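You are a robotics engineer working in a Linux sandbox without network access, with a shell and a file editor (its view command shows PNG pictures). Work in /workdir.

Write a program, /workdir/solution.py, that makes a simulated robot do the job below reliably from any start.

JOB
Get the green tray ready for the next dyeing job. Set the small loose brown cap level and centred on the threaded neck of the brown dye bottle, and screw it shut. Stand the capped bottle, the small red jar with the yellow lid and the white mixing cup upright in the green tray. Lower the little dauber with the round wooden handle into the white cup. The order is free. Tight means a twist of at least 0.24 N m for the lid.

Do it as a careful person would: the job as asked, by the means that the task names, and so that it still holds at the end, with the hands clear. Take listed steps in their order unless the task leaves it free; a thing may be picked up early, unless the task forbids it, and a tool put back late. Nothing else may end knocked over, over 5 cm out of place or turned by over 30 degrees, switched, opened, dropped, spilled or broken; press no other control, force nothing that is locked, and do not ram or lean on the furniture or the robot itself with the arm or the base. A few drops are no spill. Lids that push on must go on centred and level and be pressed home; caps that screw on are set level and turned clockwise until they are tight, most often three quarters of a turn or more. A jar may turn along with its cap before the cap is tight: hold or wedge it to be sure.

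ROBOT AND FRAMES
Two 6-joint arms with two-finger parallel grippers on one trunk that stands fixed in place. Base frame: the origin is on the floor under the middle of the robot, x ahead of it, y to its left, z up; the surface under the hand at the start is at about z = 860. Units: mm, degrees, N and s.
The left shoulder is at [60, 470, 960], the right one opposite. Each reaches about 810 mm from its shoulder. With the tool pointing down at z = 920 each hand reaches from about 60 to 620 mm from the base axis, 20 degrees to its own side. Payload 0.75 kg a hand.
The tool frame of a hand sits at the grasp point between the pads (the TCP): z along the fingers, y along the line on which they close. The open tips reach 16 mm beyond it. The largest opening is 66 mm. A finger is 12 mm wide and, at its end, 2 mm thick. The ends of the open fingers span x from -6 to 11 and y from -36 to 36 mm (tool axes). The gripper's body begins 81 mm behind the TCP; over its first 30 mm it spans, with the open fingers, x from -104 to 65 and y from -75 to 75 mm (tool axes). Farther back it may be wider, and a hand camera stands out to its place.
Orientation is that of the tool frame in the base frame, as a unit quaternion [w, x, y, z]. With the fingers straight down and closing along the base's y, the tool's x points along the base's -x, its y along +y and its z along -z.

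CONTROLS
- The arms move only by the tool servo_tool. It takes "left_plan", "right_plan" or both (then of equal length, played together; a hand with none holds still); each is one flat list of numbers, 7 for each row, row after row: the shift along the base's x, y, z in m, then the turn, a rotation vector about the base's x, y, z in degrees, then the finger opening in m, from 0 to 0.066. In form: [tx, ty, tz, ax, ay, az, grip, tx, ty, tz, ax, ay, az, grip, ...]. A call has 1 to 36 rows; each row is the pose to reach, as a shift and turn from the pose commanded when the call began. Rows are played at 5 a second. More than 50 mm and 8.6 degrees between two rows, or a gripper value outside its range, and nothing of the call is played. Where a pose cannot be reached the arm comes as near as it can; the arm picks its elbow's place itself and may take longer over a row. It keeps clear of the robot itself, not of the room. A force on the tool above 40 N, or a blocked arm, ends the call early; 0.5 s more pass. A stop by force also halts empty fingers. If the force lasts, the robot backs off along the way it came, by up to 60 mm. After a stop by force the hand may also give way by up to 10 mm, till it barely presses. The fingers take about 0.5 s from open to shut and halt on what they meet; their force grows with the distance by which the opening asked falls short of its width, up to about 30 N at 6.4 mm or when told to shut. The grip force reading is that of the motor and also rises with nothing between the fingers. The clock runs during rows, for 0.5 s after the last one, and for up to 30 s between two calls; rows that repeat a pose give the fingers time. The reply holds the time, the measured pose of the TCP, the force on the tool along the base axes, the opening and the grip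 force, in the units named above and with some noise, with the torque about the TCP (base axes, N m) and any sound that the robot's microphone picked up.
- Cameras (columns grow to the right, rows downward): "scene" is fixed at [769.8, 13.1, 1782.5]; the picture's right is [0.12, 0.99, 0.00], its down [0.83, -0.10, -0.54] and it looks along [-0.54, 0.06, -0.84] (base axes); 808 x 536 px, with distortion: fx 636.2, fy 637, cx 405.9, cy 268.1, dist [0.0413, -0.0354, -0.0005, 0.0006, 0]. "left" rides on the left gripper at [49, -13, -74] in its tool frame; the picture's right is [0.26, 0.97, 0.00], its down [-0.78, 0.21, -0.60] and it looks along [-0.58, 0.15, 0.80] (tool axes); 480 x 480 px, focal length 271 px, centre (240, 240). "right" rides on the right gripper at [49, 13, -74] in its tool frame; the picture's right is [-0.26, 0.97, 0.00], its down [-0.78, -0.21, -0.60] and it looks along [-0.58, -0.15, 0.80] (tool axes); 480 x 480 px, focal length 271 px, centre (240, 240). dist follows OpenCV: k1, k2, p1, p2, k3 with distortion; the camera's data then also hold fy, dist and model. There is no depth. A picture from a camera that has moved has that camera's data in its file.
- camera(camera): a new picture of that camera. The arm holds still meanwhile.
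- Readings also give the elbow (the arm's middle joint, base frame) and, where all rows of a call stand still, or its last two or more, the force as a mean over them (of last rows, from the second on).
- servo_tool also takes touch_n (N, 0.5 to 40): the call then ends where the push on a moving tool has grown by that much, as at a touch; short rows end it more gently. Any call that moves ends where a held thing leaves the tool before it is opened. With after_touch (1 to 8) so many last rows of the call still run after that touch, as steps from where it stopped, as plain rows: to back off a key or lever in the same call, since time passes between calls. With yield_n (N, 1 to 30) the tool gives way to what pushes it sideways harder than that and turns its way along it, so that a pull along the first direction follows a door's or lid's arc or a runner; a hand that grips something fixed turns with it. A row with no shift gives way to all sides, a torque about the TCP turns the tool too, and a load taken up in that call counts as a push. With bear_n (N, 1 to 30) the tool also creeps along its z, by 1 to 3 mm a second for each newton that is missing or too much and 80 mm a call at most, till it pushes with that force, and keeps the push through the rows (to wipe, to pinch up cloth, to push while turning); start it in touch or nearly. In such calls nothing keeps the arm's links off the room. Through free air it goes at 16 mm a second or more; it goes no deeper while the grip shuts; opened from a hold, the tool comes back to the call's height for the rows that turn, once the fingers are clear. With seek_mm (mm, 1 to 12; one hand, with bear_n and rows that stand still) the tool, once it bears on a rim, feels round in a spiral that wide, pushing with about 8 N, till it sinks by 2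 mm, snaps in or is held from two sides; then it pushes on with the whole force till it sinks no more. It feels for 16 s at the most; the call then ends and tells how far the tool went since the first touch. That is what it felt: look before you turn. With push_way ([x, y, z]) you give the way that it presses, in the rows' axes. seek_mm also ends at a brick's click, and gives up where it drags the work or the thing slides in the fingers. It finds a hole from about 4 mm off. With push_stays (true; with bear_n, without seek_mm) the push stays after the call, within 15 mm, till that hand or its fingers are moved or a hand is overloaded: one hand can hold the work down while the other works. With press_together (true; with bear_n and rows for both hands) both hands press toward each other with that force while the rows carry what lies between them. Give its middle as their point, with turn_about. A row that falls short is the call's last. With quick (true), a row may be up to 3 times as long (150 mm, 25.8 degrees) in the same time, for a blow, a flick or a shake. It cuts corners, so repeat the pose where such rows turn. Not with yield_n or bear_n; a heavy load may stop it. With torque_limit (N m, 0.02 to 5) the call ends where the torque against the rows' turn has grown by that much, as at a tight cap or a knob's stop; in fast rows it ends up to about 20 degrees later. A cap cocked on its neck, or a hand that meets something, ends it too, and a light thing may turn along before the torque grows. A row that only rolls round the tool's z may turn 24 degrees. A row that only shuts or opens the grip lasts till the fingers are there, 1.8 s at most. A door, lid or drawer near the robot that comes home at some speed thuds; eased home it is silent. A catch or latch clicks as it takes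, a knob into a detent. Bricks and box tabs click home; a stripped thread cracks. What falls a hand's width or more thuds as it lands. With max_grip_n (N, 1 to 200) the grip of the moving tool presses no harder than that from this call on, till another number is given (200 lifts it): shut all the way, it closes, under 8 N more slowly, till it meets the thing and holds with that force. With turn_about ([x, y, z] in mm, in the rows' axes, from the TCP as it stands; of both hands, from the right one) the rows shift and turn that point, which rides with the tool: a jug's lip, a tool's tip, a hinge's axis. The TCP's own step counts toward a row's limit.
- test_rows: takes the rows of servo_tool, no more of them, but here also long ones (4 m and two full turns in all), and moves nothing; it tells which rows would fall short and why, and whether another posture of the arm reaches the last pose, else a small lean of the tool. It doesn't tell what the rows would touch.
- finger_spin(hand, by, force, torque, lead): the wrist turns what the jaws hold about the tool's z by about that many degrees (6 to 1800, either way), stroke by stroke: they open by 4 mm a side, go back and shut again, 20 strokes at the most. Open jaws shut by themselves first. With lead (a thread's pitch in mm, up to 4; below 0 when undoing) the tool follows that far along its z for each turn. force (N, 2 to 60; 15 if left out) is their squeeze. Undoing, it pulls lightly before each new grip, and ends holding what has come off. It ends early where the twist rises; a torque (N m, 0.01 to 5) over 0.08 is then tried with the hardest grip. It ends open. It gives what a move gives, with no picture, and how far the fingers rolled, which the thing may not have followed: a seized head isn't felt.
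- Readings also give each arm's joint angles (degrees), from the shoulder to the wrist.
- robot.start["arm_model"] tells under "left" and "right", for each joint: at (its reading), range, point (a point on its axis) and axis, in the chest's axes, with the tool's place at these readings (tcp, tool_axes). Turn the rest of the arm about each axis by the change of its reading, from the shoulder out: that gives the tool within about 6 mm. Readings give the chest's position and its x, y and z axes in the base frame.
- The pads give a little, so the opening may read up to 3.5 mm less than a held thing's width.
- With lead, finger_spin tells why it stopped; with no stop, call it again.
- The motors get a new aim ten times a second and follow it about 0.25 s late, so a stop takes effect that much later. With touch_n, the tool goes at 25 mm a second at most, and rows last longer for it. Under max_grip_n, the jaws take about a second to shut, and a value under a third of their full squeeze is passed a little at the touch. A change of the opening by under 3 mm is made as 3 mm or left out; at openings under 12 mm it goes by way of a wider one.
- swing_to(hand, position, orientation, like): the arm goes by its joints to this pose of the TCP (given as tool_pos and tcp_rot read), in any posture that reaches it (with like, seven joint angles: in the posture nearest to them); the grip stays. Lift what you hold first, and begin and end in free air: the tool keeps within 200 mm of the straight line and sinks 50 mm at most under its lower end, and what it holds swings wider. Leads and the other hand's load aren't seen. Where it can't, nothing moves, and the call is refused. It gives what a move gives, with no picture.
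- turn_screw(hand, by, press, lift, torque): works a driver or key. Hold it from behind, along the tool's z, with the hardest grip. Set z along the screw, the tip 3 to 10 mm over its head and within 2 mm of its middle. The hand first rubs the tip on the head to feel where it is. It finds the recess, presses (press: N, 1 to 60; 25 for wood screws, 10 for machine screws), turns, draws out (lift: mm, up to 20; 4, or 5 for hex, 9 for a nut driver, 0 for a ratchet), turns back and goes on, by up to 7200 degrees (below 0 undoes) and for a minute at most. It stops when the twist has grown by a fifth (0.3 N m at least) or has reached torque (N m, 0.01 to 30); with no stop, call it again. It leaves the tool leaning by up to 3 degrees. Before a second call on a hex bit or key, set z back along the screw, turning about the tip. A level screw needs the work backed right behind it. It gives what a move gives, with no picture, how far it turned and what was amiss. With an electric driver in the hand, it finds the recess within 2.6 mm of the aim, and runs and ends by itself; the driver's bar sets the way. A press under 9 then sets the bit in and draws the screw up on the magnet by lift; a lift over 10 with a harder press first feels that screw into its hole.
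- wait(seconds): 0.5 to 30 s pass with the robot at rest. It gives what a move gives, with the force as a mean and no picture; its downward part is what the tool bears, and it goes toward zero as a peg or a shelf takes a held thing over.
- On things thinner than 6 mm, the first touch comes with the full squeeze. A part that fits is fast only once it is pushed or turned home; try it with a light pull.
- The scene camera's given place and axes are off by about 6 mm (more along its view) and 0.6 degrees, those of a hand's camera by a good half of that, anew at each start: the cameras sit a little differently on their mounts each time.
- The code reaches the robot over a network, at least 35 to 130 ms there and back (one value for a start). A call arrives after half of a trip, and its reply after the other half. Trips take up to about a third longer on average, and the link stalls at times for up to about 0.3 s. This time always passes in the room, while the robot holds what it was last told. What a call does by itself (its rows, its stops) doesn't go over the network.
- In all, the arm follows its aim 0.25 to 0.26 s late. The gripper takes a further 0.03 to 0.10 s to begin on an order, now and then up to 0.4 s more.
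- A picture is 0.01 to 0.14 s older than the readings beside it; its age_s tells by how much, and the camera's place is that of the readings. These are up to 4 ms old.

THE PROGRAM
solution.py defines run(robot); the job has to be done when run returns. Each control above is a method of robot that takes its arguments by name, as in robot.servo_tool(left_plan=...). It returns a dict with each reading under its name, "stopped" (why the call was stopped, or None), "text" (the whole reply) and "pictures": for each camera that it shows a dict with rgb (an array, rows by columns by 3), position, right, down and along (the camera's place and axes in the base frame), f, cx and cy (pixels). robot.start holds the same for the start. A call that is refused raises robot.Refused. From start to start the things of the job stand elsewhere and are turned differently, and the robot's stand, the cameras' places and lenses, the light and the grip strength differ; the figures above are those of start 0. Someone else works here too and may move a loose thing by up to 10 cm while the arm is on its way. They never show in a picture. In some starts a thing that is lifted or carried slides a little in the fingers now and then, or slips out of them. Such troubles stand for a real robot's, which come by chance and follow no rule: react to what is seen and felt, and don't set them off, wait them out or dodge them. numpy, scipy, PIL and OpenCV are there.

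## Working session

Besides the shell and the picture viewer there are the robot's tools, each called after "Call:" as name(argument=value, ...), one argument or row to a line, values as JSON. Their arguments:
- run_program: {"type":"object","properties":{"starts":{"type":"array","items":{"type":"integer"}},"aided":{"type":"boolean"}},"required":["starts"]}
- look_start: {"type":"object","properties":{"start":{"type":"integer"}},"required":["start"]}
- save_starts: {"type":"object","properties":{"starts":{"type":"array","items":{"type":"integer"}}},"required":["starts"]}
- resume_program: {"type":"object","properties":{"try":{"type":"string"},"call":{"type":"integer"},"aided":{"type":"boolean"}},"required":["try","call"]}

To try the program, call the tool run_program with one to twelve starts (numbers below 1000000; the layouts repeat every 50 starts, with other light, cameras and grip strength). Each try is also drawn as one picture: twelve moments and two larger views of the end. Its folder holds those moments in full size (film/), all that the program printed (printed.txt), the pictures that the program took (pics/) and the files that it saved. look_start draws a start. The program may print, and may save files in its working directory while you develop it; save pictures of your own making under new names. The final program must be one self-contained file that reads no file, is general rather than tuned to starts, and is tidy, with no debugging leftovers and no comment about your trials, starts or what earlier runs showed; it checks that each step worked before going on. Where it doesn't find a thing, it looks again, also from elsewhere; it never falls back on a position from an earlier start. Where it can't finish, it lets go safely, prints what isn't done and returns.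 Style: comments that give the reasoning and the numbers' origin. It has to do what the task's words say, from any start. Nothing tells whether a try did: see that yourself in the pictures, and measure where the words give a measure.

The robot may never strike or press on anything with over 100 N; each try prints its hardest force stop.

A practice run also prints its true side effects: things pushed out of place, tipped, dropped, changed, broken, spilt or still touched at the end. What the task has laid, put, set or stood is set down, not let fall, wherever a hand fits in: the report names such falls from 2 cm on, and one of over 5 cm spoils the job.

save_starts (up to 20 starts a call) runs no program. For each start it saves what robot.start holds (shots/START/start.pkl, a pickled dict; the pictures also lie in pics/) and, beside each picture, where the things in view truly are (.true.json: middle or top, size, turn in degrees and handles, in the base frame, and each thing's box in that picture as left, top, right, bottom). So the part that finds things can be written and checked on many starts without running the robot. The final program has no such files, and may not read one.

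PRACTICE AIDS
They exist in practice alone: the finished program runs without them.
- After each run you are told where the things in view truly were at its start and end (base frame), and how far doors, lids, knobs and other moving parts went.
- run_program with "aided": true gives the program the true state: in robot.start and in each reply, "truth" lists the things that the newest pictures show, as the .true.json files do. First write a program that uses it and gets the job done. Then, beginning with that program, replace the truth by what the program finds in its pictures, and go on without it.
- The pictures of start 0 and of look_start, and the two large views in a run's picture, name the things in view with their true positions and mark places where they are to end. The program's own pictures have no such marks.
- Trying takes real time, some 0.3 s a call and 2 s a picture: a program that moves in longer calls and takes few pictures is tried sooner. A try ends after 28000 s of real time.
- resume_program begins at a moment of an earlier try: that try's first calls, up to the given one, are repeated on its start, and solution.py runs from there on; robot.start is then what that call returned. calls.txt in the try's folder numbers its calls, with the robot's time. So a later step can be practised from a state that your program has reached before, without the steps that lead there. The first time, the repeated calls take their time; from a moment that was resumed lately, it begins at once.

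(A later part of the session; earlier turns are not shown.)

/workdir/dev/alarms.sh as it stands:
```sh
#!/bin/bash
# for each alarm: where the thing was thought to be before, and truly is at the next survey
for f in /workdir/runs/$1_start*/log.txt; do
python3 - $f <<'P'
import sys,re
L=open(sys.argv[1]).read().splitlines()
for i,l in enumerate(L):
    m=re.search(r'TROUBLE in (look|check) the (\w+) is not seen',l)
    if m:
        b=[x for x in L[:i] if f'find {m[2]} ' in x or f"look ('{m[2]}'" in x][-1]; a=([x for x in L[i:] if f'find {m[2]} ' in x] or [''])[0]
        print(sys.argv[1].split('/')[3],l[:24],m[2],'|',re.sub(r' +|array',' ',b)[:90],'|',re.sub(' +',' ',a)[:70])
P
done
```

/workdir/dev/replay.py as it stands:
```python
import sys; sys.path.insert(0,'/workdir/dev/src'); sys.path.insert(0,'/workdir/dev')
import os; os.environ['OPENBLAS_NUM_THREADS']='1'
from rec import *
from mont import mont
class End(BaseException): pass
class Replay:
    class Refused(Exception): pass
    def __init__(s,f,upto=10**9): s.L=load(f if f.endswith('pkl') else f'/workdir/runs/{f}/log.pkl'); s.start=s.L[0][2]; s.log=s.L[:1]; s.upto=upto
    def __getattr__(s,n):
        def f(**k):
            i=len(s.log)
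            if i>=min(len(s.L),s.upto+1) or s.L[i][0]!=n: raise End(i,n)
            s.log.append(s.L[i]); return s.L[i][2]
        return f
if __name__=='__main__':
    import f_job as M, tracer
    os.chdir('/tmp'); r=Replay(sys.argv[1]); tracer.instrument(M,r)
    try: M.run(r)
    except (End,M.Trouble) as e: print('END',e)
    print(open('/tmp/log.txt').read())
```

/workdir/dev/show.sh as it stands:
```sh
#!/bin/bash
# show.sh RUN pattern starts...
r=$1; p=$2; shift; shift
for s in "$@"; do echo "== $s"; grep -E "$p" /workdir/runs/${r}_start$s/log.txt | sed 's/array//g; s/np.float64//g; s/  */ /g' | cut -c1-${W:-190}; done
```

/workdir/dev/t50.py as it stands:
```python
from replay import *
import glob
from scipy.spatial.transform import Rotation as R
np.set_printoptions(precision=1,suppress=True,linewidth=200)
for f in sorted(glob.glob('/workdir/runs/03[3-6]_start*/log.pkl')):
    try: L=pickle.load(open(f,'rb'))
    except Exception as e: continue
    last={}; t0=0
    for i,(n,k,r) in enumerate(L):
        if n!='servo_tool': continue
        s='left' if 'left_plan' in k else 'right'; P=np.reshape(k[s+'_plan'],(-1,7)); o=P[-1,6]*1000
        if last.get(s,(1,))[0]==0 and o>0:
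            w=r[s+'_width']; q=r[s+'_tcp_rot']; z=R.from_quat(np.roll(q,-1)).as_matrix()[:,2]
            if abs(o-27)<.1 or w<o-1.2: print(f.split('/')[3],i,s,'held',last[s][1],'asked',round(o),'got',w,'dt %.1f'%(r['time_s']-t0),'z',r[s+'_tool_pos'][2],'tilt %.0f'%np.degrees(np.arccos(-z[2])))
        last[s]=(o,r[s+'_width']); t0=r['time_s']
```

Call:
run_program(
  starts=[86,71,72,73,74,75,76,77],
  aided=true,
)

```text
start 86: the program ran to its end; ended at 541 s after 305 calls; force stops 0; side effects: none; picture: runs/042_start86/film.png
truly, at the start (base frame, mm): leather dye bottle middle [389.0, 130.0, 924.0], turned -108.0 degrees; finished work tray top [369.0, -150.0, 863.0], turned 90.0 degrees; shoe cream jar middle [506.0, 125.0, 890.0], turned -23.0 degrees; mixing cup middle [264.0, -379.0, 898.0], turned 67.0 degrees; polish dauber middle [265.0, -146.0, 895.0], turned 124.0 degrees; finished work tray middle [369.0, -150.0, 872.0], turned 90.0 degrees; polish tin middle [484.0, -305.0, 872.0], turned -25.0 degrees; polish tin middle [484.0, -220.0, 872.0], turned -61.0 degrees; dusty shoe middle [551.0, 570.0, 902.0], turned -86.0 degrees; lid middle [224.0, -50.0, 868.0], turned 90.0 degrees
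truly, at the end (base frame, mm): leather dye bottle middle [370.0, -69.0, 928.0], turned -125.0 degrees; finished work tray top [369.0, -150.0, 863.0], turned 90.0 degrees; shoe cream jar middle [370.0, -149.0, 894.0], turned -71.0 degrees; mixing cup middle [369.0, -223.0, 902.0], turned 90.0 degrees; polish dauber middle [370.0, -224.0, 903.0], turned 106.0 degrees; polish tin middle [484.0, -305.0, 872.0], turned -25.0 degrees; dusty shoe middle [551.0, 570.0, 902.0], turned -86.0 degrees; brush drawer middle [385.0, -453.0, 740.0], slid to 0.0 (shut 0.0, open 336.0); polish tin middle [484.0, -220.0, 872.0], turned -61.0 degrees; finished work tray middle [369.0, -150.0, 872.0], turned 90.0 degrees; ribbon reel middle [644.0, -450.0, 875.0], turned -90.0 degrees; lid middle [370.0, -69.0, 988.0], turned -164.0 degrees; ribbon reel middle [644.0, -565.0, 875.0], turned -90.0 degrees
truly, parts that move: brush drawer slides from 0 (shut) to 336 (open) mm: 0 at the start, 0 to 0 on the way, 0 at the end; polish drawer slides from 0 (shut) to 336 (open) mm: 0 at the start, 0 to 0 on the way, 0 at the end; buckle drawer slides from 0 (shut) to 336 (open) mm: 0 at the start, 0 to 0 on the way, 0 at the end; sealer timer dial turns from 0 (shut) to 180 (open) degrees: 0 at the start, 0 to 0 on the way, 0 at the end; dye drawer slides from 0 (shut) to 336 (open) mm: 0 at the start, 0 to 0 on the way, 0 at the end; heel tip drawer slides from 0 (shut) to 336 (open) mm: 0 at the start, 0 to 0 on the way, 0 at the end
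Done: bottle shut tight; bottle, jar and cup in the tray; dauber in the cup.

start 71: the program ran to its end; ended at 622 s after 308 calls; force stops 0; side effects: none; picture: runs/042_start71/film.png
truly, at the start (base frame, mm): leather dye bottle middle [440.0, -38.0, 924.0], turned 156.0 degrees; finished work tray top [455.0, -222.0, 863.0], turned 90.0 degrees; shoe cream jar middle [618.0, -3.0, 890.0], turned 115.0 degrees; mixing cup middle [293.0, -329.0, 898.0], turned -98.0 degrees; polish dauber middle [348.0, -204.0, 895.0], turned 101.0 degrees; lid middle [310.0, -122.0, 868.0], turned 90.0 degrees; finished work tray middle [455.0, -222.0, 872.0], turned 90.0 degrees; dusty shoe middle [601.0, 620.0, 902.0], turned -86.0 degrees; polish tin middle [570.0, -292.0, 872.0], turned -61.0 degrees; polish tin middle [570.0, -377.0, 872.0], turned -25.0 degrees; brush drawer middle [435.0, -403.0, 740.0], slid to 0.0 (shut 0.0, open 336.0); open polish tin middle [580.0, -92.0, 867.0], turned -90.0 degrees
truly, at the end (base frame, mm): leather dye bottle middle [455.0, -221.0, 928.0], turned 168.0 degrees; finished work tray top [454.0, -220.0, 863.0], turned 90.0 degrees; shoe cream jar middle [454.0, -141.0, 894.0], turned 99.0 degrees; mixing cup middle [458.0, -298.0, 902.0], turned -101.0 degrees; polish dauber middle [458.0, -300.0, 903.0], turned 90.0 degrees; lid middle [455.0, -221.0, 988.0], turned -119.0 degrees; polish tin middle [570.0, -377.0, 872.0], turned -25.0 degrees; finished work tray middle [454.0, -220.0, 872.0], turned 90.0 degrees; polish tin middle [570.0, -292.0, 872.0], turned -61.0 degrees; brush drawer middle [435.0, -403.0, 740.0], slid to 0.0 (shut 0.0, open 336.0)
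truly, parts that move: brush drawer slides from 0 (shut) to 336 (open) mm: 0 at the start, 0 to 0 on the way, 0 at the end; heel tip drawer slides from 0 (shut) to 336 (open) mm: 0 at the start, 0 to 0 on the way, 0 at the end; polish drawer slides from 0 (shut) to 336 (open) mm: 0 at the start, 0 to 0 on the way, 0 at the end; dye drawer slides from 0 (shut) to 336 (open) mm: 0 at the start, 0 to 0 on the way, 0 at the end; sealer timer dial turns from 0 (shut) to 180 (open) degrees: 0 at the start, 0 to 0 on the way, 0 at the end; sealer arm turns from 0 (shut) to 38 (open) degrees: -0 at the start, -0 to -0 on the way, -0 at the end
Looking again: the cup is not seen where it should be.
Done: bottle shut tight; bottle, jar and cup in the tray; dauber in the cup.

start 72: the program ran to its end; ended at 549 s after 306 calls; force stops 0; side effects: none; picture: runs/042_start72/film.png
truly, at the start (base frame, mm): leather dye bottle middle [281.0, -37.0, 924.0], turned -111.0 degrees; finished work tray top [455.0, -223.0, 863.0], turned 90.0 degrees; shoe cream jar middle [458.0, 178.0, 890.0], turned 6.0 degrees; mixing cup middle [314.0, -285.0, 898.0], turned 25.0 degrees; polish dauber middle [285.0, -199.0, 895.0], turned -15.0 degrees; finished work tray middle [455.0, -223.0, 872.0], turned 90.0 degrees; lid middle [310.0, -123.0, 868.0], turned 90.0 degrees; polish tin middle [570.0, -378.0, 872.0], turned -25.0 degrees; polish tin middle [570.0, -293.0, 872.0], turned -61.0 degrees; dusty shoe middle [601.0, 620.0, 902.0], turned -86.0 degrees; brush drawer middle [435.0, -403.0, 740.0], slid to 0.0 (shut 0.0, open 336.0); buckle drawer middle [435.0, 534.0, 740.0], slid to 0.0 (shut 0.0, open 336.0)
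truly, at the end (base frame, mm): leather dye bottle middle [455.0, -144.0, 928.0], turned -136.0 degrees; finished work tray top [455.0, -223.0, 863.0], turned 90.0 degrees; shoe cream jar middle [454.0, -222.0, 894.0], turned -32.0 degrees; mixing cup middle [453.0, -296.0, 902.0], turned 19.0 degrees; polish dauber middle [454.0, -294.0, 903.0], turned -42.0 degrees; polish tin middle [570.0, -378.0, 872.0], turned -25.0 degrees; lid middle [455.0, -144.0, 988.0], turned -143.0 degrees; finished work tray middle [455.0, -223.0, 872.0], turned 90.0 degrees; dusty shoe middle [601.0, 620.0, 902.0], turned -86.0 degrees; polish tin middle [570.0, -293.0, 872.0], turned -61.0 degrees; brush drawer middle [435.0, -403.0, 740.0], slid to 0.0 (shut 0.0, open 336.0); buckle drawer middle [435.0, 534.0, 740.0], slid to 0.0 (shut 0.0, open 336.0)
truly, parts that move: brush drawer slides from 0 (shut) to 336 (open) mm: 0 at the start, 0 to 0 on the way, 0 at the end; buckle drawer slides from 0 (shut) to 336 (open) mm: 0 at the start, 0 to 0 on the way, 0 at the end; polish drawer slides from 0 (shut) to 336 (open) mm: 0 at the start, 0 to 0 on the way, 0 at the end; dye drawer slides from 0 (shut) to 336 (open) mm: 0 at the start, 0 to 0 on the way, 0 at the end; sealer timer dial turns from 0 (shut) to 180 (open) degrees: 0 at the start, 0 to 0 on the way, 0 at the end; heel tip drawer slides from 0 (shut) to 336 (open) mm: 0 at the start, 0 to 0 on the way, 0 at the end
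Done: bottle shut tight; bottle, jar and cup in the tray; dauber in the cup.

start 73: the program ran to its end; ended at 646 s after 332 calls; force stops 0; side effects: none; picture: runs/042_start73/film.png
truly, at the start (base frame, mm): leather dye bottle middle [288.0, 97.0, 924.0], turned 115.0 degrees; finished work tray top [405.0, -181.0, 863.0], turned 90.0 degrees; shoe cream jar middle [349.0, -10.0, 890.0], turned -7.0 degrees; mixing cup middle [339.0, -390.0, 898.0], turned 116.0 degrees; polish dauber middle [227.0, -228.0, 895.0], turned -57.0 degrees; polish tin middle [520.0, -336.0, 872.0], turned -25.0 degrees; polish tin middle [520.0, -251.0, 872.0], turned -61.0 degrees; finished work tray middle [405.0, -181.0, 872.0], turned 90.0 degrees; dusty shoe middle [551.0, 670.0, 902.0], turned -86.0 degrees; button pack middle [670.0, -301.0, 863.0], turned -91.0 degrees; ribbon reel middle [680.0, -481.0, 875.0], turned -90.0 degrees; lid middle [720.0, -386.0, 906.0], turned -90.0 degrees; lid middle [260.0, -81.0, 868.0], turned 90.0 degrees; faded bag flap middle [650.0, 260.0, 862.0], turned -90.0 degrees; card holder middle [730.0, 450.0, 862.0], turned -95.0 degrees; rivet tub middle [720.0, -386.0, 884.0], turned -90.0 degrees
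truly, at the end (base frame, mm): leather dye bottle middle [405.0, -101.0, 928.0], turned 94.0 degrees; finished work tray top [405.0, -181.0, 863.0], turned 90.0 degrees; shoe cream jar middle [406.0, -179.0, 894.0], turned -40.0 degrees; mixing cup middle [409.0, -260.0, 902.0], turned 114.0 degrees; polish dauber middle [410.0, -260.0, 903.0], turned -80.0 degrees; polish tin middle [520.0, -336.0, 872.0], turned -25.0 degrees; polish tin middle [520.0, -251.0, 872.0], turned -61.0 degrees; finished work tray middle [405.0, -181.0, 872.0], turned 90.0 degrees; lid middle [405.0, -101.0, 988.0], turned 144.0 degrees
truly, parts that move: brush drawer slides from 0 (shut) to 336 (open) mm: 0 at the start, 0 to 0 on the way, 0 at the end; heel tip drawer slides from 0 (shut) to 336 (open) mm: 0 at the start, 0 to 0 on the way, 0 at the end; polish drawer slides from 0 (shut) to 336 (open) mm: 0 at the start, 0 to 0 on the way, 0 at the end; buckle drawer slides from 0 (shut) to 336 (open) mm: 0 at the start, 0 to 0 on the way, 0 at the end; dye drawer slides from 0 (shut) to 336 (open) mm: 0 at the start, 0 to 0 on the way, 0 at the end; sealer timer dial turns from 0 (shut) to 180 (open) degrees: 0 at the start, 0 to 0 on the way, 0 at the end
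Looking again: the cup is not seen where it should be.
Done: bottle shut tight; bottle, jar and cup in the tray; dauber in the cup.

start 74: the program ran to its end; ended at 618 s after 328 calls; force stops 0; side effects: none; picture: runs/042_start74/film.png
truly, at the start (base frame, mm): leather dye bottle middle [301.0, 329.0, 924.0], turned -152.0 degrees; finished work tray top [405.0, 54.0, 863.0], turned 90.0 degrees; shoe cream jar middle [506.0, 319.0, 890.0], turned -71.0 degrees; mixing cup middle [237.0, -179.0, 898.0], turned -1.0 degrees; polish dauber middle [268.0, 97.0, 895.0], turned -34.0 degrees; lid middle [260.0, 154.0, 868.0], turned 90.0 degrees; finished work tray middle [405.0, 54.0, 872.0], turned 90.0 degrees; open polish tin middle [530.0, 184.0, 867.0], turned -90.0 degrees; polish tin middle [520.0, -16.0, 872.0], turned -61.0 degrees; polish tin middle [520.0, -101.0, 872.0], turned -25.0 degrees; brush drawer middle [385.0, -203.0, 740.0], slid to 0.0 (shut 0.0, open 336.0); faded bag flap middle [650.0, 410.0, 862.0], turned -90.0 degrees
truly, at the end (base frame, mm): leather dye bottle middle [405.0, 133.0, 928.0], turned -165.0 degrees; shoe cream jar middle [405.0, 56.0, 894.0], turned -103.0 degrees; mixing cup middle [401.0, -36.0, 902.0], turned 3.0 degrees; polish dauber middle [400.0, -35.0, 903.0], turned -48.0 degrees; lid middle [405.0, 133.0, 988.0], turned 157.0 degrees; faded bag flap middle [650.0, 410.0, 862.0], turned -90.0 degrees
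truly, parts that move: brush drawer slides from 0 (shut) to 336 (open) mm: 0 at the start, 0 to 0 on the way, 0 at the end; polish drawer slides from 0 (shut) to 336 (open) mm: 0 at the start, 0 to 0 on the way, 0 at the end; sealer timer dial turns from 0 (shut) to 180 (open) degrees: 0 at the start, 0 to 0 on the way, 0 at the end; foil stamper switch turns from 0 (shut) to 70 (open) degrees: 0 at the start, 0 to 0 on the way, 0 at the end; sealer arm turns from 0 (shut) to 38 (open) degrees: -0 at the start, -0 to -0 on the way, -0 at the end; dye drawer slides from 0 (shut) to 336 (open) mm: 0 at the start, 0 to 0 on the way, 0 at the end
Looking again: the cup is not seen where it should be.
Done: bottle shut tight; bottle, jar and cup in the tray; dauber in the cup.

start 75: the program ran to its end; ended at 758 s after 382 calls; force stops 0; side effects: none; picture: runs/042_start75/film.png
truly, at the start (base frame, mm): leather dye bottle middle [398.0, -83.0, 924.0], turned 165.0 degrees; finished work tray top [405.0, -262.0, 863.0], turned 90.0 degrees; shoe cream jar middle [502.0, 119.0, 890.0], turned -48.0 degrees; mixing cup middle [258.0, -394.0, 898.0], turned 97.0 degrees; polish dauber middle [236.0, -284.0, 895.0], turned -129.0 degrees; polish tin middle [520.0, -417.0, 872.0], turned -25.0 degrees; finished work tray middle [405.0, -262.0, 872.0], turned 90.0 degrees; dusty shoe middle [551.0, 570.0, 902.0], turned -86.0 degrees; polish tin middle [520.0, -332.0, 872.0], turned -61.0 degrees; lid middle [260.0, -162.0, 868.0], turned 90.0 degrees
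truly, at the end (base frame, mm): leather dye bottle middle [403.0, -183.0, 928.0], turned 152.0 degrees; finished work tray top [405.0, -262.0, 863.0], turned 90.0 degrees; shoe cream jar middle [405.0, -259.0, 894.0], turned -96.0 degrees; mixing cup middle [404.0, -333.0, 902.0], turned 113.0 degrees; polish dauber middle [404.0, -333.0, 903.0], turned -153.0 degrees; lid middle [403.0, -183.0, 988.0], turned -134.0 degrees; polish tin middle [520.0, -417.0, 872.0], turned -25.0 degrees; finished work tray middle [405.0, -262.0, 872.0], turned 90.0 degrees; polish tin middle [520.0, -332.0, 872.0], turned -61.0 degrees
truly, parts that move: brush drawer slides from 0 (shut) to 336 (open) mm: 0 at the start, 0 to 0 on the way, 0 at the end; sealer timer dial turns from 0 (shut) to 180 (open) degrees: 0 at the start, 0 to 0 on the way, 0 at the end; foil stamper switch turns from 0 (shut) to 70 (open) degrees: 0 at the start, 0 to 0 on the way, 0 at the end; foil stamper ram slides from 0 (shut) to 40 (open) mm: 0 at the start, 0 to 0 on the way, 0 at the end; polish drawer slides from 0 (shut) to 336 (open) mm: 0 at the start, 0 to 0 on the way, 0 at the end; dye drawer slides from 0 (shut) to 336 (open) mm: 0 at the start, 0 to 0 on the way, 0 at the end; heel tip drawer slides from 0 (shut) to 336 (open) mm: 0 at the start, 0 to 0 on the way, 0 at the end
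Looking again: the right arm did not arrive: stopped in row 5 (right hand): the held thing left the tool; the commanded pose is now the measured one.
Done: bottle shut tight; bottle, jar and cup in the tray; dauber in the cup.

start 76: the program ran to its end; ended at 602 s after 306 calls; force stops 0; side effects: none; picture: runs/042_start76/film.png
truly, at the start (base frame, mm): leather dye bottle middle [399.0, 153.0, 924.0], turned 91.0 degrees; finished work tray top [405.0, -91.0, 863.0], turned 90.0 degrees; shoe cream jar middle [562.0, 193.0, 890.0], turned 136.0 degrees; mixing cup middle [278.0, -267.0, 898.0], turned -126.0 degrees; polish dauber middle [247.0, -54.0, 895.0], turned 140.0 degrees; lid middle [260.0, 9.0, 868.0], turned 90.0 degrees; finished work tray middle [405.0, -91.0, 872.0], turned 90.0 degrees; polish tin middle [520.0, -161.0, 872.0], turned -61.0 degrees; polish tin middle [520.0, -246.0, 872.0], turned -25.0 degrees; open polish tin middle [530.0, 39.0, 867.0], turned -90.0 degrees; polish drawer middle [385.0, 116.0, 740.0], slid to 0.0 (shut 0.0, open 336.0); brush drawer middle [385.0, -353.0, 740.0], slid to 0.0 (shut 0.0, open 336.0); button pack middle [670.0, -211.0, 863.0], turned -91.0 degrees
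truly, at the end (base frame, mm): leather dye bottle middle [403.0, -87.0, 928.0], turned 76.0 degrees; finished work tray top [405.0, -91.0, 863.0], turned 90.0 degrees; shoe cream jar middle [405.0, -11.0, 894.0], turned 116.0 degrees; mixing cup middle [406.0, -166.0, 902.0], turned -116.0 degrees; polish dauber middle [406.0, -166.0, 903.0], turned 109.0 degrees; dusty shoe middle [551.0, 670.0, 902.0], turned -86.0 degrees; polish tin middle [520.0, -246.0, 872.0], turned -25.0 degrees; lid middle [403.0, -87.0, 988.0], turned -164.0 degrees
truly, parts that move: polish drawer slides from 0 (shut) to 336 (open) mm: 0 at the start, 0 to 0 on the way, 0 at the end; brush drawer slides from 0 (shut) to 336 (open) mm: 0 at the start, 0 to 0 on the way, 0 at the end; sealer timer dial turns from 0 (shut) to 180 (open) degrees: 0 at the start, 0 to 0 on the way, 0 at the end; foil stamper switch turns from 0 (shut) to 70 (open) degrees: 0 at the start, 0 to 0 on the way, 0 at the end; foil stamper ram slides from 0 (shut) to 40 (open) mm: 0 at the start, 0 to 0 on the way, 0 at the end; sealer arm turns from 0 (shut) to 38 (open) degrees: -0 at the start, -0 to -0 on the way, -0 at the end; dye drawer slides from 0 (shut) to 336 (open) mm: 0 at the start, 0 to 0 on the way, 0 at the end
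Looking again: the dauber is not seen where it should be.
Done: bottle shut tight; bottle, jar and cup in the tray; dauber in the cup.

start 77: the program ran to its end; ended at 549 s after 300 calls; force stops 0; side effects: none; picture: runs/042_start77/film.png
truly, at the start (base frame, mm): leather dye bottle middle [420.0, 95.0, 924.0], turned -73.0 degrees; finished work tray top [455.0, -231.0, 863.0], turned 90.0 degrees; shoe cream jar middle [480.0, -42.0, 890.0], turned -4.0 degrees; mixing cup middle [440.0, -422.0, 898.0], turned -88.0 degrees; polish dauber middle [298.0, -232.0, 895.0], turned -104.0 degrees; dusty shoe middle [601.0, 570.0, 902.0], turned -86.0 degrees; finished work tray middle [455.0, -231.0, 872.0], turned 90.0 degrees; polish tin middle [570.0, -386.0, 872.0], turned -25.0 degrees; lid middle [310.0, -131.0, 868.0], turned 90.0 degrees; polish tin middle [570.0, -301.0, 872.0], turned -61.0 degrees; brush drawer middle [435.0, -453.0, 740.0], slid to 0.0 (shut 0.0, open 336.0); stiffened felt disc middle [735.0, 586.0, 861.0], turned -90.0 degrees
truly, at the end (base frame, mm): leather dye bottle middle [453.0, -150.0, 928.0], turned -93.0 degrees; finished work tray top [455.0, -231.0, 863.0], turned 90.0 degrees; shoe cream jar middle [452.0, -230.0, 894.0], turned -17.0 degrees; mixing cup middle [448.0, -305.0, 902.0], turned -63.0 degrees; polish dauber middle [450.0, -305.0, 903.0], turned -134.0 degrees; polish tin middle [570.0, -386.0, 872.0], turned -25.0 degrees; lid middle [453.0, -150.0, 988.0], turned -146.0 degrees; finished work tray middle [455.0, -231.0, 872.0], turned 90.0 degrees; dusty shoe middle [601.0, 570.0, 902.0], turned -86.0 degrees; polish tin middle [570.0, -301.0, 872.0], turned -61.0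 degrees; brush drawer middle [435.0, -453.0, 740.0], slid to 0.0 (shut 0.0, open 336.0)
truly, parts that move: brush drawer slides from 0 (shut) to 336 (open) mm: 0 at the start, 0 to 0 on the way, 0 at the end; polish drawer slides from 0 (shut) to 336 (open) mm: 0 at the start, 0 to 0 on the way, 0 at the end; sealer timer dial turns from 0 (shut) to 180 (open) degrees: 0 at the start, 0 to 0 on the way, 0 at the end; dye drawer slides from 0 (shut) to 336 (open) mm: 0 at the start, 0 to 0 on the way, 0 at the end; heel tip drawer slides from 0 (shut) to 336 (open) mm: 0 at the start, 0 to 0 on the way, 0 at the end
Done: bottle shut tight; bottle, jar and cup in the tray; dauber in the cup.
```

```bash
cd /workdir; sed -i "s/03\[3-6\]_start/'+sys.argv[1]+'_start/" dev/t50.py && dev/py t50.py 042; bash dev/alarms.sh 042; bash dev/show.sh 042 'STEP|TROUBLE|find (cup|dauber|jar|bottle)' 75 | head -50
```

```text
042_start71 116 right held 19.1 asked 27 got 25.5 dt 2.0 z 925.4 tilt 1
042_start71 124 right held 19.1 asked 27 got 27.3 dt 1.6 z 929.2 tilt 1
042_start72 150 right held 19.2 asked 27 got 25.2 dt 1.0 z 926.5 tilt 0
042_start72 156 right held 19.2 asked 27 got 27.2 dt 1.0 z 929.4 tilt 0
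042_start73 113 right held 19.2 asked 27 got 27.2 dt 1.2 z 924.8 tilt 3
042_start74 163 right held 19.8 asked 27 got 26.4 dt 1.4 z 935.5 tilt 31
042_start75 227 right held 20.3 asked 27 got 27.3 dt 2.0 z 928.0 tilt 2
042_start76 150 right held 19.3 asked 27 got 27.2 dt 2.1 z 927.9 tilt 2
042_start77 121 right held 19.2 asked 27 got 26.6 dt 1.2 z 923.2 tilt 3
042_start86 153 right held 19.2 asked 27 got 26.9 dt 1.0 z 924.0 tilt 3
042_start71 [30] TROUBLE in look the cup | [27] look ('cup',  ([ 291.6, -325.9, 860. ]),  ([ 293., -329., 898.])) | [55] find cup True [ 307.1 -388. 860. ] [ 311. -391. 898.] [0.59, 0.29
042_start73 [30] TROUBLE in look the cup | [27] look ('cup',  ([ 339.7, -387.7, 860. ]),  ([ 339., -390., 898.])) | [55] find cup True [ 279.2 -351.9 860. ] [ 279. -354. 898.] [0.61, 0.3
042_start74 [69] TROUBLE in look the cup | [65] look ('cup',  ([ 237.4, -177.2, 860. ]),  ([ 237., -179., 898.])) | [95] find cup True [ 268.6 -225.3 860. ] [ 267. -226. 898.] [0.63, 0.3
042_start76 [96] TROUBLE in look the dauber | [93] look ('dauber',  ([243.2, -54.5, 860. ]),  ([247., -54., 895.])) | [122] find dauber True [ 271.5 -109.6 860. ] [ 276. -110. 895.] [0.49,
== 75
[25] find cup True [ 252.2 -394.3 860. ] [ 258. -394. 898.] [0.6, 0.3]
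[25] find jar True [500.1 117.3 860. ] [502. 119. 890.] [0.54, 0.28]
[25] find bottle True [394.3 -83.9 860. ] [398. -83. 924.] [0.42, 0.21]
[25] find dauber True [ 230.6 -284.6 860. ] [ 236. -284. 895.] [0.54, 0.08]
[25] STEP ('jar', 'left', 18, (0, 0), ([265., 0., 860.]), 2, (905.0001123305467))
[58] STEP ('jar', 'right', 6, (0, 0), ([ 400.7, -261.2, 863. ]), 3, (937.9990211970905))
[77] TROUBLE in follow the right arm did not arrive: stopped in row 5 (right hand): the held thing left the tool; the commanded pose is now the measured one
[103] find cup True [ 253.2 -394.9 860. ] [ 258. -394. 898.] [0.61, 0.3]
[103] find jar True [ 308. -110.7 860. ] [ 311. -110. 890.] [0.52, 0.26]
[103] find bottle True [395.8 -84.8 860. ] [398. -83. 924.] [0.42, 0.21]
[103] find dauber True [ 231.4 -284.4 860. ] [ 236. -284. 895.] [0.53, 0.11]
[103] STEP ('jar', 'left', 42, (0, 0), ([265., 0., 860.]), 10, (941.0001845449038))
[133] STEP ('jar', 'right', 6, (0, 0), ([ 400.4, -260.7, 863. ]), 3, (943.9993241881959))
[171] STEP ('cup', 'right', 0, (0, 0), ([ 400.4, -338.8, 863. ]), 2, (966.9997188066341))
[200] STEP ('dauber', 'right', 0, (0, 0), ([ 399.4, -334.3, 870. ]), 5, (1016.999756236103))
[229] STEP ('bottle', 'right', 6, (0, 0), ([265., -60., 860.]), 3, (978.0000652787386))
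[261] STEP ('right', 60)
[288] STEP ('right', 0)
[320] STEP ('bottle', 'right', 0, (0, 0), ([ 401.8, -183.3, 863. ]), 2, (974.9988522774077))
[382] find cup True [ 397.8 -334. 863. ] [ 404. -333. 902.] [0.46, 0.19]
[382] find jar True [ 400.7 -260.3 863. ] [ 405. -259. 894.] [0.45, 0.31]
[382] find bottle True [ 398.9 -183.6 863. ] [ 403. -183. 928.] [0.45, 0.21]
[382] find dauber True [ 398.2 -333. 870. ] [ 404. -333. 903.] [0.45, 0.4]
```

Call:
run_program(
  starts=[78,79,80,81,82,83,84,85],
  aided=true,
)

```text
start 78: the program ran to its end; ended at 535 s after 282 calls; force stops 0; side effects: none; picture: runs/043_start78/film.png
truly, at the start (base frame, mm): leather dye bottle middle [433.0, 125.0, 924.0], turned 46.0 degrees; finished work tray top [405.0, -54.0, 863.0], turned 90.0 degrees; shoe cream jar middle [350.0, 210.0, 890.0], turned 172.0 degrees; mixing cup middle [248.0, -169.0, 898.0], turned 119.0 degrees; polish dauber middle [277.0, -17.0, 895.0], turned -176.0 degrees; lid middle [260.0, 46.0, 868.0], turned 90.0 degrees; finished work tray middle [405.0, -54.0, 872.0], turned 90.0 degrees; open polish tin middle [530.0, 76.0, 867.0], turned -90.0 degrees; polish tin middle [520.0, -124.0, 872.0], turned -61.0 degrees; polish tin middle [520.0, -209.0, 872.0], turned -25.0 degrees; polish drawer middle [385.0, 166.0, 740.0], slid to 0.0 (shut 0.0, open 336.0); brush drawer middle [385.0, -303.0, 740.0], slid to 0.0 (shut 0.0, open 336.0)
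truly, at the end (base frame, mm): leather dye bottle middle [405.0, 25.0, 928.0], turned 33.0 degrees; finished work tray top [405.0, -54.0, 863.0], turned 90.0 degrees; shoe cream jar middle [405.0, -52.0, 894.0], turned 159.0 degrees; mixing cup middle [404.0, -131.0, 902.0], turned 118.0 degrees; polish dauber middle [404.0, -129.0, 903.0], turned 160.0 degrees; dusty shoe middle [551.0, 720.0, 902.0], turned -86.0 degrees; polish tin middle [520.0, -209.0, 872.0], turned -25.0 degrees
truly, parts that move: polish drawer slides from 0 (shut) to 336 (open) mm: 0 at the start, 0 to 0 on the way, 0 at the end; brush drawer slides from 0 (shut) to 336 (open) mm: 0 at the start, 0 to 0 on the way, 0 at the end; sealer timer dial turns from 0 (shut) to 180 (open) degrees: 0 at the start, 0 to 0 on the way, 0 at the end; sealer arm turns from 0 (shut) to 38 (open) degrees: -0 at the start, -0 to -0 on the way, -0 at the end; dye drawer slides from 0 (shut) to 336 (open) mm: 0 at the start, 0 to 0 on the way, 0 at the end
Done: bottle shut tight; bottle, jar and cup in the tray; dauber in the cup.

start 79: the program ran to its end; ended at 542 s after 281 calls; force stops 0; side effects: none; picture: runs/043_start79/film.png
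truly, at the start (base frame, mm): leather dye bottle middle [374.0, 245.0, 924.0], turned 79.0 degrees; finished work tray top [405.0, -72.0, 863.0], turned 90.0 degrees; shoe cream jar middle [486.0, 141.0, 890.0], turned 80.0 degrees; mixing cup middle [255.0, -237.0, 898.0], turned 174.0 degrees; polish dauber middle [230.0, -90.0, 895.0], turned 142.0 degrees; lid middle [260.0, 28.0, 868.0], turned 90.0 degrees; finished work tray middle [405.0, -72.0, 872.0], turned 90.0 degrees; polish tin middle [520.0, -227.0, 872.0], turned -25.0 degrees; polish tin middle [520.0, -142.0, 872.0], turned -61.0 degrees; open polish tin middle [530.0, 58.0, 867.0], turned -90.0 degrees; polish drawer middle [385.0, 66.0, 740.0], slid to 0.0 (shut 0.0, open 336.0); brush drawer middle [385.0, -403.0, 740.0], slid to 0.0 (shut 0.0, open 336.0)
truly, at the end (base frame, mm): leather dye bottle middle [405.0, -69.0, 928.0], turned 59.0 degrees; finished work tray top [405.0, -72.0, 863.0], turned 90.0 degrees; shoe cream jar middle [406.0, 8.0, 894.0], turned 65.0 degrees; mixing cup middle [401.0, -147.0, 902.0], turned 176.0 degrees; polish dauber middle [402.0, -145.0, 903.0], turned 114.0 degrees; dusty shoe middle [551.0, 620.0, 902.0], turned -86.0 degrees; polish tin middle [520.0, -227.0, 872.0], turned -25.0 degrees; lid middle [405.0, -69.0, 988.0], turned -165.0 degrees; ribbon reel middle [680.0, -487.0, 875.0], turned -90.0 degrees
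truly, parts that move: polish drawer slides from 0 (shut) to 336 (open) mm: 0 at the start, 0 to 0 on the way, 0 at the end; brush drawer slides from 0 (shut) to 336 (open) mm: 0 at the start, 0 to 0 on the way, 0 at the end; sealer timer dial turns from 0 (shut) to 180 (open) degrees: 0 at the start, 0 to 0 on the way, 0 at the end; dye drawer slides from 0 (shut) to 336 (open) mm: 0 at the start, 0 to 0 on the way, 0 at the end; sealer arm turns from 0 (shut) to 38 (open) degrees: -0 at the start, -0 to -0 on the way, -0 at the end
Done: bottle shut tight; bottle, jar and cup in the tray; dauber in the cup.

start 80: the program ran to its end; ended at 1005 s after 441 calls; force stops 0; side effects: none; picture: runs/043_start80/film.png
truly, at the start (base frame, mm): leather dye bottle middle [357.0, 13.0, 924.0], turned 97.0 degrees; finished work tray top [405.0, -205.0, 863.0], turned 90.0 degrees; shoe cream jar middle [455.0, -15.0, 890.0], turned 88.0 degrees; mixing cup middle [359.0, -426.0, 898.0], turned 4.0 degrees; polish dauber middle [297.0, -265.0, 895.0], turned 37.0 degrees; finished work tray middle [405.0, -205.0, 872.0], turned 90.0 degrees; polish tin middle [520.0, -360.0, 872.0], turned -25.0 degrees; polish tin middle [520.0, -275.0, 872.0], turned -61.0 degrees; lid middle [260.0, -105.0, 868.0], turned 90.0 degrees; dusty shoe middle [551.0, 620.0, 902.0], turned -86.0 degrees; open polish tin middle [530.0, -75.0, 867.0], turned -90.0 degrees; button pack middle [670.0, -325.0, 863.0], turned -91.0 degrees
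truly, at the end (base frame, mm): leather dye bottle middle [405.0, -200.0, 928.0], turned 112.0 degrees; finished work tray top [405.0, -205.0, 863.0], turned 90.0 degrees; shoe cream jar middle [403.0, -122.0, 894.0], turned -5.0 degrees; mixing cup middle [403.0, -274.0, 902.0], turned 29.0 degrees; polish dauber middle [403.0, -272.0, 903.0], turned 38.0 degrees; lid middle [405.0, -200.0, 988.0], turned 153.0 degrees; polish tin middle [520.0, -360.0, 872.0], turned -25.0 degrees; finished work tray middle [405.0, -205.0, 872.0], turned 90.0 degrees; polish tin middle [520.0, -275.0, 872.0], turned -61.0 degrees
truly, parts that move: brush drawer slides from 0 (shut) to 336 (open) mm: 0 at the start, 0 to 0 on the way, 0 at the end; polish drawer slides from 0 (shut) to 336 (open) mm: 0 at the start, 0 to 0 on the way, 0 at the end; dye drawer slides from 0 (shut) to 336 (open) mm: 0 at the start, 0 to 0 on the way, 0 at the end; sealer timer dial turns from 0 (shut) to 180 (open) degrees: 0 at the start, 0 to 0 on the way, 0 at the end; sealer arm turns from 0 (shut) to 38 (open) degrees: -0 at the start, -0 to -0 on the way, -0 at the end
Looking again: the dauber is not seen where it should be.
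Looking again: the right arm did not arrive: stopped in row 5 (right hand): the held thing left the tool; the commanded pose is now the measured one.
Done: bottle shut tight; bottle, jar and cup in the tray; dauber in the cup.

start 81: the program ran to its end; ended at 595 s after 303 calls; force stops 0; side effects: none; picture: runs/043_start81/film.png
truly, at the start (base frame, mm): leather dye bottle middle [300.0, 171.0, 924.0], turned -96.0 degrees; finished work tray top [405.0, -123.0, 863.0], turned 90.0 degrees; shoe cream jar middle [460.0, 101.0, 890.0], turned 152.0 degrees; mixing cup middle [305.0, -332.0, 898.0], turned -160.0 degrees; polish dauber middle [243.0, -176.0, 895.0], turned 18.0 degrees; finished work tray middle [405.0, -123.0, 872.0], turned 90.0 degrees; polish tin middle [520.0, -278.0, 872.0], turned -25.0 degrees; polish tin middle [520.0, -193.0, 872.0], turned -61.0 degrees; dusty shoe middle [551.0, 670.0, 902.0], turned -86.0 degrees; lid middle [260.0, -23.0, 868.0], turned 90.0 degrees; brush drawer middle [385.0, -353.0, 740.0], slid to 0.0 (shut 0.0, open 336.0); faded bag flap middle [650.0, 260.0, 862.0], turned -90.0 degrees; card holder middle [730.0, 450.0, 862.0], turned -95.0 degrees; open polish tin middle [530.0, 7.0, 867.0], turned -90.0 degrees; button pack middle [670.0, -243.0, 863.0], turned -91.0 degrees; button pack middle [670.0, -148.0, 863.0], turned -93.0 degrees
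truly, at the end (base frame, mm): leather dye bottle middle [406.0, -121.0, 928.0], turned -116.0 degrees; finished work tray top [405.0, -123.0, 863.0], turned 90.0 degrees; shoe cream jar middle [404.0, -41.0, 894.0], turned 139.0 degrees; mixing cup middle [404.0, -198.0, 902.0], turned -120.0 degrees; polish dauber middle [408.0, -198.0, 903.0], turned 10.0 degrees; polish tin middle [520.0, -278.0, 872.0], turned -25.0 degrees; lid middle [406.0, -121.0, 988.0], turned -175.0 degrees; brush drawer middle [385.0, -353.0, 740.0], slid to 0.0 (shut 0.0, open 336.0); polish tin middle [520.0, -193.0, 872.0], turned -61.0 degrees
truly, parts that move: brush drawer slides from 0 (shut) to 336 (open) mm: 0 at the start, 0 to 0 on the way, 0 at the end; polish drawer slides from 0 (shut) to 336 (open) mm: 0 at the start, 0 to 0 on the way, 0 at the end; sealer timer dial turns from 0 (shut) to 180 (open) degrees: 0 at the start, 0 to 0 on the way, 0 at the end; dye drawer slides from 0 (shut) to 336 (open) mm: 0 at the start, 0 to 0 on the way, 0 at the end; heel tip drawer slides from 0 (shut) to 336 (open) mm: 0 at the start, 0 to 0 on the way, 0 at the end
Looking again: the cup is not seen where it should be.
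Done: bottle shut tight; bottle, jar and cup in the tray; dauber in the cup.

start 82: the program ran to its end; ended at 537 s after 301 calls; force stops 0; side effects: none; picture: runs/043_start82/film.png
truly, at the start (base frame, mm): leather dye bottle middle [243.0, -98.0, 924.0], turned 9.0 degrees; finished work tray top [405.0, -300.0, 863.0], turned 90.0 degrees; shoe cream jar middle [466.0, 89.0, 890.0], turned -31.0 degrees; mixing cup middle [244.0, -468.0, 898.0], turned -41.0 degrees; polish dauber middle [295.0, -301.0, 895.0], turned 138.0 degrees; finished work tray middle [405.0, -300.0, 872.0], turned 90.0 degrees; lid middle [260.0, -200.0, 868.0], turned 90.0 degrees; dusty shoe middle [551.0, 570.0, 902.0], turned -86.0 degrees; polish tin middle [520.0, -370.0, 872.0], turned -61.0 degrees; polish tin middle [520.0, -455.0, 872.0], turned -25.0 degrees; buckle drawer middle [385.0, 485.0, 740.0], slid to 0.0 (shut 0.0, open 336.0)
truly, at the end (base frame, mm): leather dye bottle middle [407.0, -220.0, 928.0], turned -3.0 degrees; finished work tray top [405.0, -300.0, 863.0], turned 90.0 degrees; shoe cream jar middle [409.0, -296.0, 894.0], turned -94.0 degrees; mixing cup middle [406.0, -373.0, 902.0], turned -15.0 degrees; polish dauber middle [407.0, -374.0, 903.0], turned 124.0 degrees; lid middle [407.0, -220.0, 988.0], turned -130.0 degrees; finished work tray middle [405.0, -300.0, 872.0], turned 90.0 degrees; polish tin middle [520.0, -455.0, 872.0], turned -25.0 degrees; polish tin middle [520.0, -370.0, 872.0], turned -61.0 degrees; dusty shoe middle [551.0, 570.0, 902.0], turned -86.0 degrees; brush drawer middle [385.0, -453.0, 740.0], slid to 0.0 (shut 0.0, open 336.0); button pack middle [670.0, -420.0, 863.0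], turned -91.0 degrees
truly, parts that move: buckle drawer slides from 0 (shut) to 336 (open) mm: 0 at the start, 0 to 0 on the way, 0 at the end; brush drawer slides from 0 (shut) to 336 (open) mm: 0 at the start, 0 to 0 on the way, 0 at the end; sealer timer dial turns from 0 (shut) to 180 (open) degrees: 0 at the start, 0 to 0 on the way, 0 at the end; foil stamper switch turns from 0 (shut) to 70 (open) degrees: 0 at the start, 0 to 0 on the way, 0 at the end; polish drawer slides from 0 (shut) to 336 (open) mm: 0 at the start, 0 to 0 on the way, 0 at the end; heel tip drawer slides from 0 (shut) to 336 (open) mm: 0 at the start, 0 to 0 on the way, 0 at the end; dye drawer slides from 0 (shut) to 336 (open) mm: 0 at the start, 0 to 0 on the way, 0 at the end
Done: bottle shut tight; bottle, jar and cup in the tray; dauber in the cup.

start 83: the program ran to its end; ended at 502 s after 270 calls; force stops 0; side effects: none; picture: runs/043_start83/film.png
truly, at the start (base frame, mm): leather dye bottle middle [448.0, 134.0, 924.0], turned -135.0 degrees; finished work tray top [412.0, -50.0, 863.0], turned 90.0 degrees; shoe cream jar middle [567.0, 292.0, 890.0], turned -168.0 degrees; mixing cup middle [281.0, -195.0, 898.0], turned 9.0 degrees; polish dauber middle [270.0, -30.0, 895.0], turned 76.0 degrees; lid middle [267.0, 50.0, 868.0], turned 90.0 degrees; finished work tray middle [412.0, -50.0, 872.0], turned 90.0 degrees; polish tin middle [527.0, -120.0, 872.0], turned -61.0 degrees; polish tin middle [527.0, -205.0, 872.0], turned -25.0 degrees; dusty shoe middle [601.0, 670.0, 902.0], turned -86.0 degrees; buckle drawer middle [434.0, 585.0, 740.0], slid to 0.0 (shut 0.0, open 336.0)
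truly, at the end (base frame, mm): leather dye bottle middle [408.0, 34.0, 928.0], turned -146.0 degrees; finished work tray top [412.0, -50.0, 863.0], turned 90.0 degrees; shoe cream jar middle [411.0, -48.0, 894.0], turned 159.0 degrees; mixing cup middle [411.0, -125.0, 902.0], turned 13.0 degrees; polish dauber middle [412.0, -123.0, 903.0], turned 63.0 degrees; brush drawer middle [435.0, -353.0, 740.0], slid to 0.0 (shut 0.0, open 336.0); buckle drawer middle [434.0, 585.0, 740.0], slid to 0.0 (shut 0.0, open 336.0); polish tin middle [527.0, -205.0, 872.0], turned -25.0 degrees; dusty shoe middle [601.0, 670.0, 902.0], turned -86.0 degrees
truly, parts that move: buckle drawer slides from 0 (shut) to 336 (open) mm: 0 at the start, 0 to 0 on the way, 0 at the end; brush drawer slides from 0 (shut) to 336 (open) mm: 0 at the start, 0 to 0 on the way, 0 at the end; polish drawer slides from 0 (shut) to 336 (open) mm: 0 at the start, 0 to 0 on the way, 0 at the end; sealer timer dial turns from 0 (shut) to 180 (open) degrees: 0 at the start, 0 to 0 on the way, 0 at the end; foil stamper switch turns from 0 (shut) to 70 (open) degrees: 0 at the start, 0 to 0 on the way, 0 at the end; dye drawer slides from 0 (shut) to 336 (open) mm: 0 at the start, 0 to 0 on the way, 0 at the end; heel tip drawer slides from 0 (shut) to 336 (open) mm: 0 at the start, 0 to 0 on the way, 0 at the end
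Done: bottle shut tight; bottle, jar and cup in the tray; dauber in the cup.

start 84: the program ran to its end; ended at 570 s after 292 calls; force stops 0; side effects: none; picture: runs/043_start84/film.png
truly, at the start (base frame, mm): leather dye bottle middle [365.0, 266.0, 924.0], turned -85.0 degrees; finished work tray top [405.0, -26.0, 863.0], turned 90.0 degrees; shoe cream jar middle [550.0, 190.0, 890.0], turned -163.0 degrees; mixing cup middle [314.0, -240.0, 898.0], turned 93.0 degrees; polish dauber middle [273.0, 8.0, 895.0], turned 47.0 degrees; lid middle [260.0, 74.0, 868.0], turned 90.0 degrees; finished work tray middle [405.0, -26.0, 872.0], turned 90.0 degrees; polish tin middle [520.0, -96.0, 872.0], turned -61.0 degrees; polish tin middle [520.0, -181.0, 872.0], turned -25.0 degrees; open polish tin middle [530.0, 104.0, 867.0], turned -90.0 degrees; brush drawer middle [385.0, -203.0, 740.0], slid to 0.0 (shut 0.0, open 336.0)
truly, at the end (base frame, mm): leather dye bottle middle [404.0, -26.0, 928.0], turned -104.0 degrees; finished work tray top [405.0, -26.0, 863.0], turned 90.0 degrees; shoe cream jar middle [404.0, 54.0, 894.0], turned 179.0 degrees; mixing cup middle [405.0, -102.0, 902.0], turned 92.0 degrees; polish dauber middle [405.0, -102.0, 903.0], turned 21.0 degrees; polish tin middle [520.0, -181.0, 872.0], turned -25.0 degrees; faded bag flap middle [650.0, 410.0, 862.0], turned -90.0 degrees
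truly, parts that move: brush drawer slides from 0 (shut) to 336 (open) mm: 0 at the start, 0 to 0 on the way, 0 at the end; polish drawer slides from 0 (shut) to 336 (open) mm: 0 at the start, 0 to 0 on the way, 0 at the end; sealer timer dial turns from 0 (shut) to 180 (open) degrees: 0 at the start, 0 to 0 on the way, 0 at the end; sealer arm turns from 0 (shut) to 38 (open) degrees: -0 at the start, -0 to -0 on the way, -0 at the end
Looking again: the jar is not seen where it should be.
Done: bottle shut tight; bottle, jar and cup in the tray; dauber in the cup.

start 85: the program ran to its end; ended at 532 s after 299 calls; force stops 0; side effects: none; picture: runs/043_start85/film.png
truly, at the start (base frame, mm): leather dye bottle middle [359.0, 147.0, 924.0], turned 170.0 degrees; finished work tray top [455.0, -76.0, 863.0], turned 90.0 degrees; shoe cream jar middle [394.0, 241.0, 890.0], turned -134.0 degrees; mixing cup middle [371.0, -302.0, 898.0], turned 169.0 degrees; polish dauber middle [349.0, -210.0, 895.0], turned -138.0 degrees; lid middle [310.0, 24.0, 868.0], turned 90.0 degrees; finished work tray middle [455.0, -76.0, 872.0], turned 90.0 degrees; polish tin middle [570.0, -146.0, 872.0], turned -61.0 degrees; polish tin middle [570.0, -231.0, 872.0], turned -25.0 degrees; open polish tin middle [580.0, 54.0, 867.0], turned -90.0 degrees; polish drawer middle [435.0, 116.0, 740.0], slid to 0.0 (shut 0.0, open 336.0); brush drawer middle [435.0, -353.0, 740.0], slid to 0.0 (shut 0.0, open 336.0)
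truly, at the end (base frame, mm): leather dye bottle middle [456.0, -76.0, 928.0], turned 139.0 degrees; finished work tray top [455.0, -76.0, 863.0], turned 90.0 degrees; shoe cream jar middle [454.0, 5.0, 894.0], turned -150.0 degrees; mixing cup middle [454.0, -152.0, 902.0], turned -173.0 degrees; polish dauber middle [455.0, -151.0, 903.0], turned -141.0 degrees; brush drawer middle [435.0, -353.0, 740.0], slid to 0.0 (shut 0.0, open 336.0); dusty shoe middle [601.0, 670.0, 902.0], turned -86.0 degrees; polish tin middle [570.0, -231.0, 872.0], turned -25.0 degrees; lid middle [456.0, -76.0, 988.0], turned 153.0 degrees
truly, parts that move: polish drawer slides from 0 (shut) to 336 (open) mm: 0 at the start, 0 to 0 on the way, 0 at the end; brush drawer slides from 0 (shut) to 336 (open) mm: 0 at the start, 0 to 0 on the way, 0 at the end; dye drawer slides from 0 (shut) to 336 (open) mm: 0 at the start, 0 to 0 on the way, 0 at the end; sealer timer dial turns from 0 (shut) to 180 (open) degrees: 0 at the start, 0 to 0 on the way, 0 at the end; foil stamper switch turns from 0 (shut) to 70 (open) degrees: 0 at the start, 0 to 0 on the way, 0 at the end; sealer arm turns from 0 (shut) to 38 (open) degrees: -0 at the start, -0 to -0 on the way, -0 at the end
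Done: bottle shut tight; bottle, jar and cup in the tray; dauber in the cup.
```

```bash
cd /workdir; dev/py t50.py 043; bash dev/alarms.sh 043; W=150 bash dev/show.sh 043 'STEP|TROUBLE' 80; for s in 78 83 84; do echo $s; grep -E "roll|find cap" runs/043_start$s/log.txt | tail -3 | sed 's/  */ /g' | cut -c1-200; done
```

```text
043_start78 116 right held 19.2 asked 27 got 27.2 dt 2.1 z 933.2 tilt 7
043_start79 112 right held 19.1 asked 27 got 26.9 dt 1.6 z 923.6 tilt 3
043_start80 110 right held 20.2 asked 27 got 27.0 dt 1.4 z 923.2 tilt 1
043_start81 146 right held 19.5 asked 27 got 25.5 dt 1.2 z 925.3 tilt 1
043_start81 150 right held 19.5 asked 27 got 27.4 dt 1.0 z 928.6 tilt 1
043_start82 157 right held 19.4 asked 27 got 27.4 dt 2.0 z 927.1 tilt 2
043_start83 122 right held 19.2 asked 27 got 27.3 dt 1.4 z 924.8 tilt 1
043_start84 113 right held 19.2 asked 27 got 25.9 dt 1.2 z 929.7 tilt 9
043_start85 124 right held 20.5 asked 27 got 26.6 dt 1.6 z 928.2 tilt 7
043_start80 [59] TROUBLE in look the dauber | [56] look ('dauber',  ([ 301.3, -263.5, 860. ]),  ([ 297., -265., 895.])) | [84] find dauber True [ 281.6 -352.5 860. ] [ 278. -354. 895.] [0.51, 
043_start81 [59] TROUBLE in look the cup | [56] look ('cup',  ([ 307.8, -328.1, 860. ]),  ([ 305., -332., 898.])) | [84] find cup True [ 313. -419.6 860. ] [ 309. -424. 898.] [0.6, 0.32]
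043_start84 [28] TROUBLE in look the jar | [26] find jar True [546.3 186.9 860. ] [550. 190. 890.] [0.53, 0.3] | [54] find jar True [613.4 132.6 860. ] [616. 137. 890.] [0.51, 0.28]
== 80
[25] STEP ('cup', 'right', 0, (0, 0), ([ 408.5, -278.9, 863. ]), 3, (972.9997755229151))
[54] STEP ('dauber', 'right', 0, (0, 0), ([ 408.1, -274.1, 870. ]), 5, (1016.9998733786673))
[59] TROUBLE in look the dauber is not seen where it should be
[84] STEP ('dauber', 'right', 0, (0, 0), ([ 407.3, -273. , 870. ]), 5, (1017.0011559037742))
[112] STEP ('bottle', 'right', 24, (0, 0), ([ 270., -220., 860.]), 4, (972.0))
[149] STEP ('jar', 'right', 24, (0, 0), ([ 408.6, -122.2, 863. ]), 12, (937.9969084949079))
[160] TROUBLE in follow the right arm did not arrive: stopped in row 5 (right hand): the held thing left the tool; the commanded pose is now the measu
[186] STEP ('jar', 'right', 132, (0, 0), ([410. , -30. , 885.8, -90. , 0. , 0. ]), 12, (933.8678829837853))
[233] STEP ('jar', 'left', 48, (0, 0), ([490., 40., 860.]), 7, (941.0))
[286] STEP ('jar', 'left', 48, (0, 0), ([ 408.7, -121.6, 863. ]), 14, (937.997368329829))
[314] STEP ('right', -30)
[352] STEP ('right', 0)
[385] STEP ('bottle', 'right', 0, (0, -30), ([ 407.7, -199.8, 863. ]), 5, (1022.9986166115463))
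78
[215] roll -177 [266.7 177.3 988.9 -0.6 -35.6 0.3] [267. 178. 985.] M [0.28, 0.33, -0.02] F [ 9.6 -13. 3.6] None
[217] roll 85 [264.2 180.2 989.7 -1.7 48.8 1. ] [267. 182. 986.] M [0.2, 0.2, -0.28] F [ 4. -2.2 2.5] stopped in row 16 (left hand): the torque grew by 
[282] find cap True [400.5 27.1 979. ] [405. 25. 988.] [0.54, 0.19]
83
[201] roll -180 [314.6 239.1 992.7 0. -22.5 0.3] [316. 240. 985.] M [-0.17, -0.21, 0.0] F [-6.7 6. -3.9] None
[203] roll 86 [317.5 239. 992.4 0.5 63.2 0.4] [318. 238. 984.] M [-0.11, 0.0, -0.37] F [ 2.7 -1. 1.1] stopped in row 16 (left hand): the torque grew by 
[270] find cap True [407.3 36.7 979. ] [408. 34. 988.] [0.53, 0.18]
84
[191] roll -177 [267.1 199.1 990.5 -0.8 -33.7 -0.3] [269. 202. 985.] M [0.24, 0.29, 0.04] F [ 10.4 -12.7 3.5] None
[193] roll 88 [265.4 201.9 991.4 -1.6 54.1 0.3] [268. 206. 985.] M [0.11, 0.14, -0.41] F [ 1.6 -1.4 0.6] stopped in row 16 (left hand): the torque grew by 
[292] find cap True [397.9 -29.9 979. ] [404. -26. 988.] [0.53, 0.19]
```

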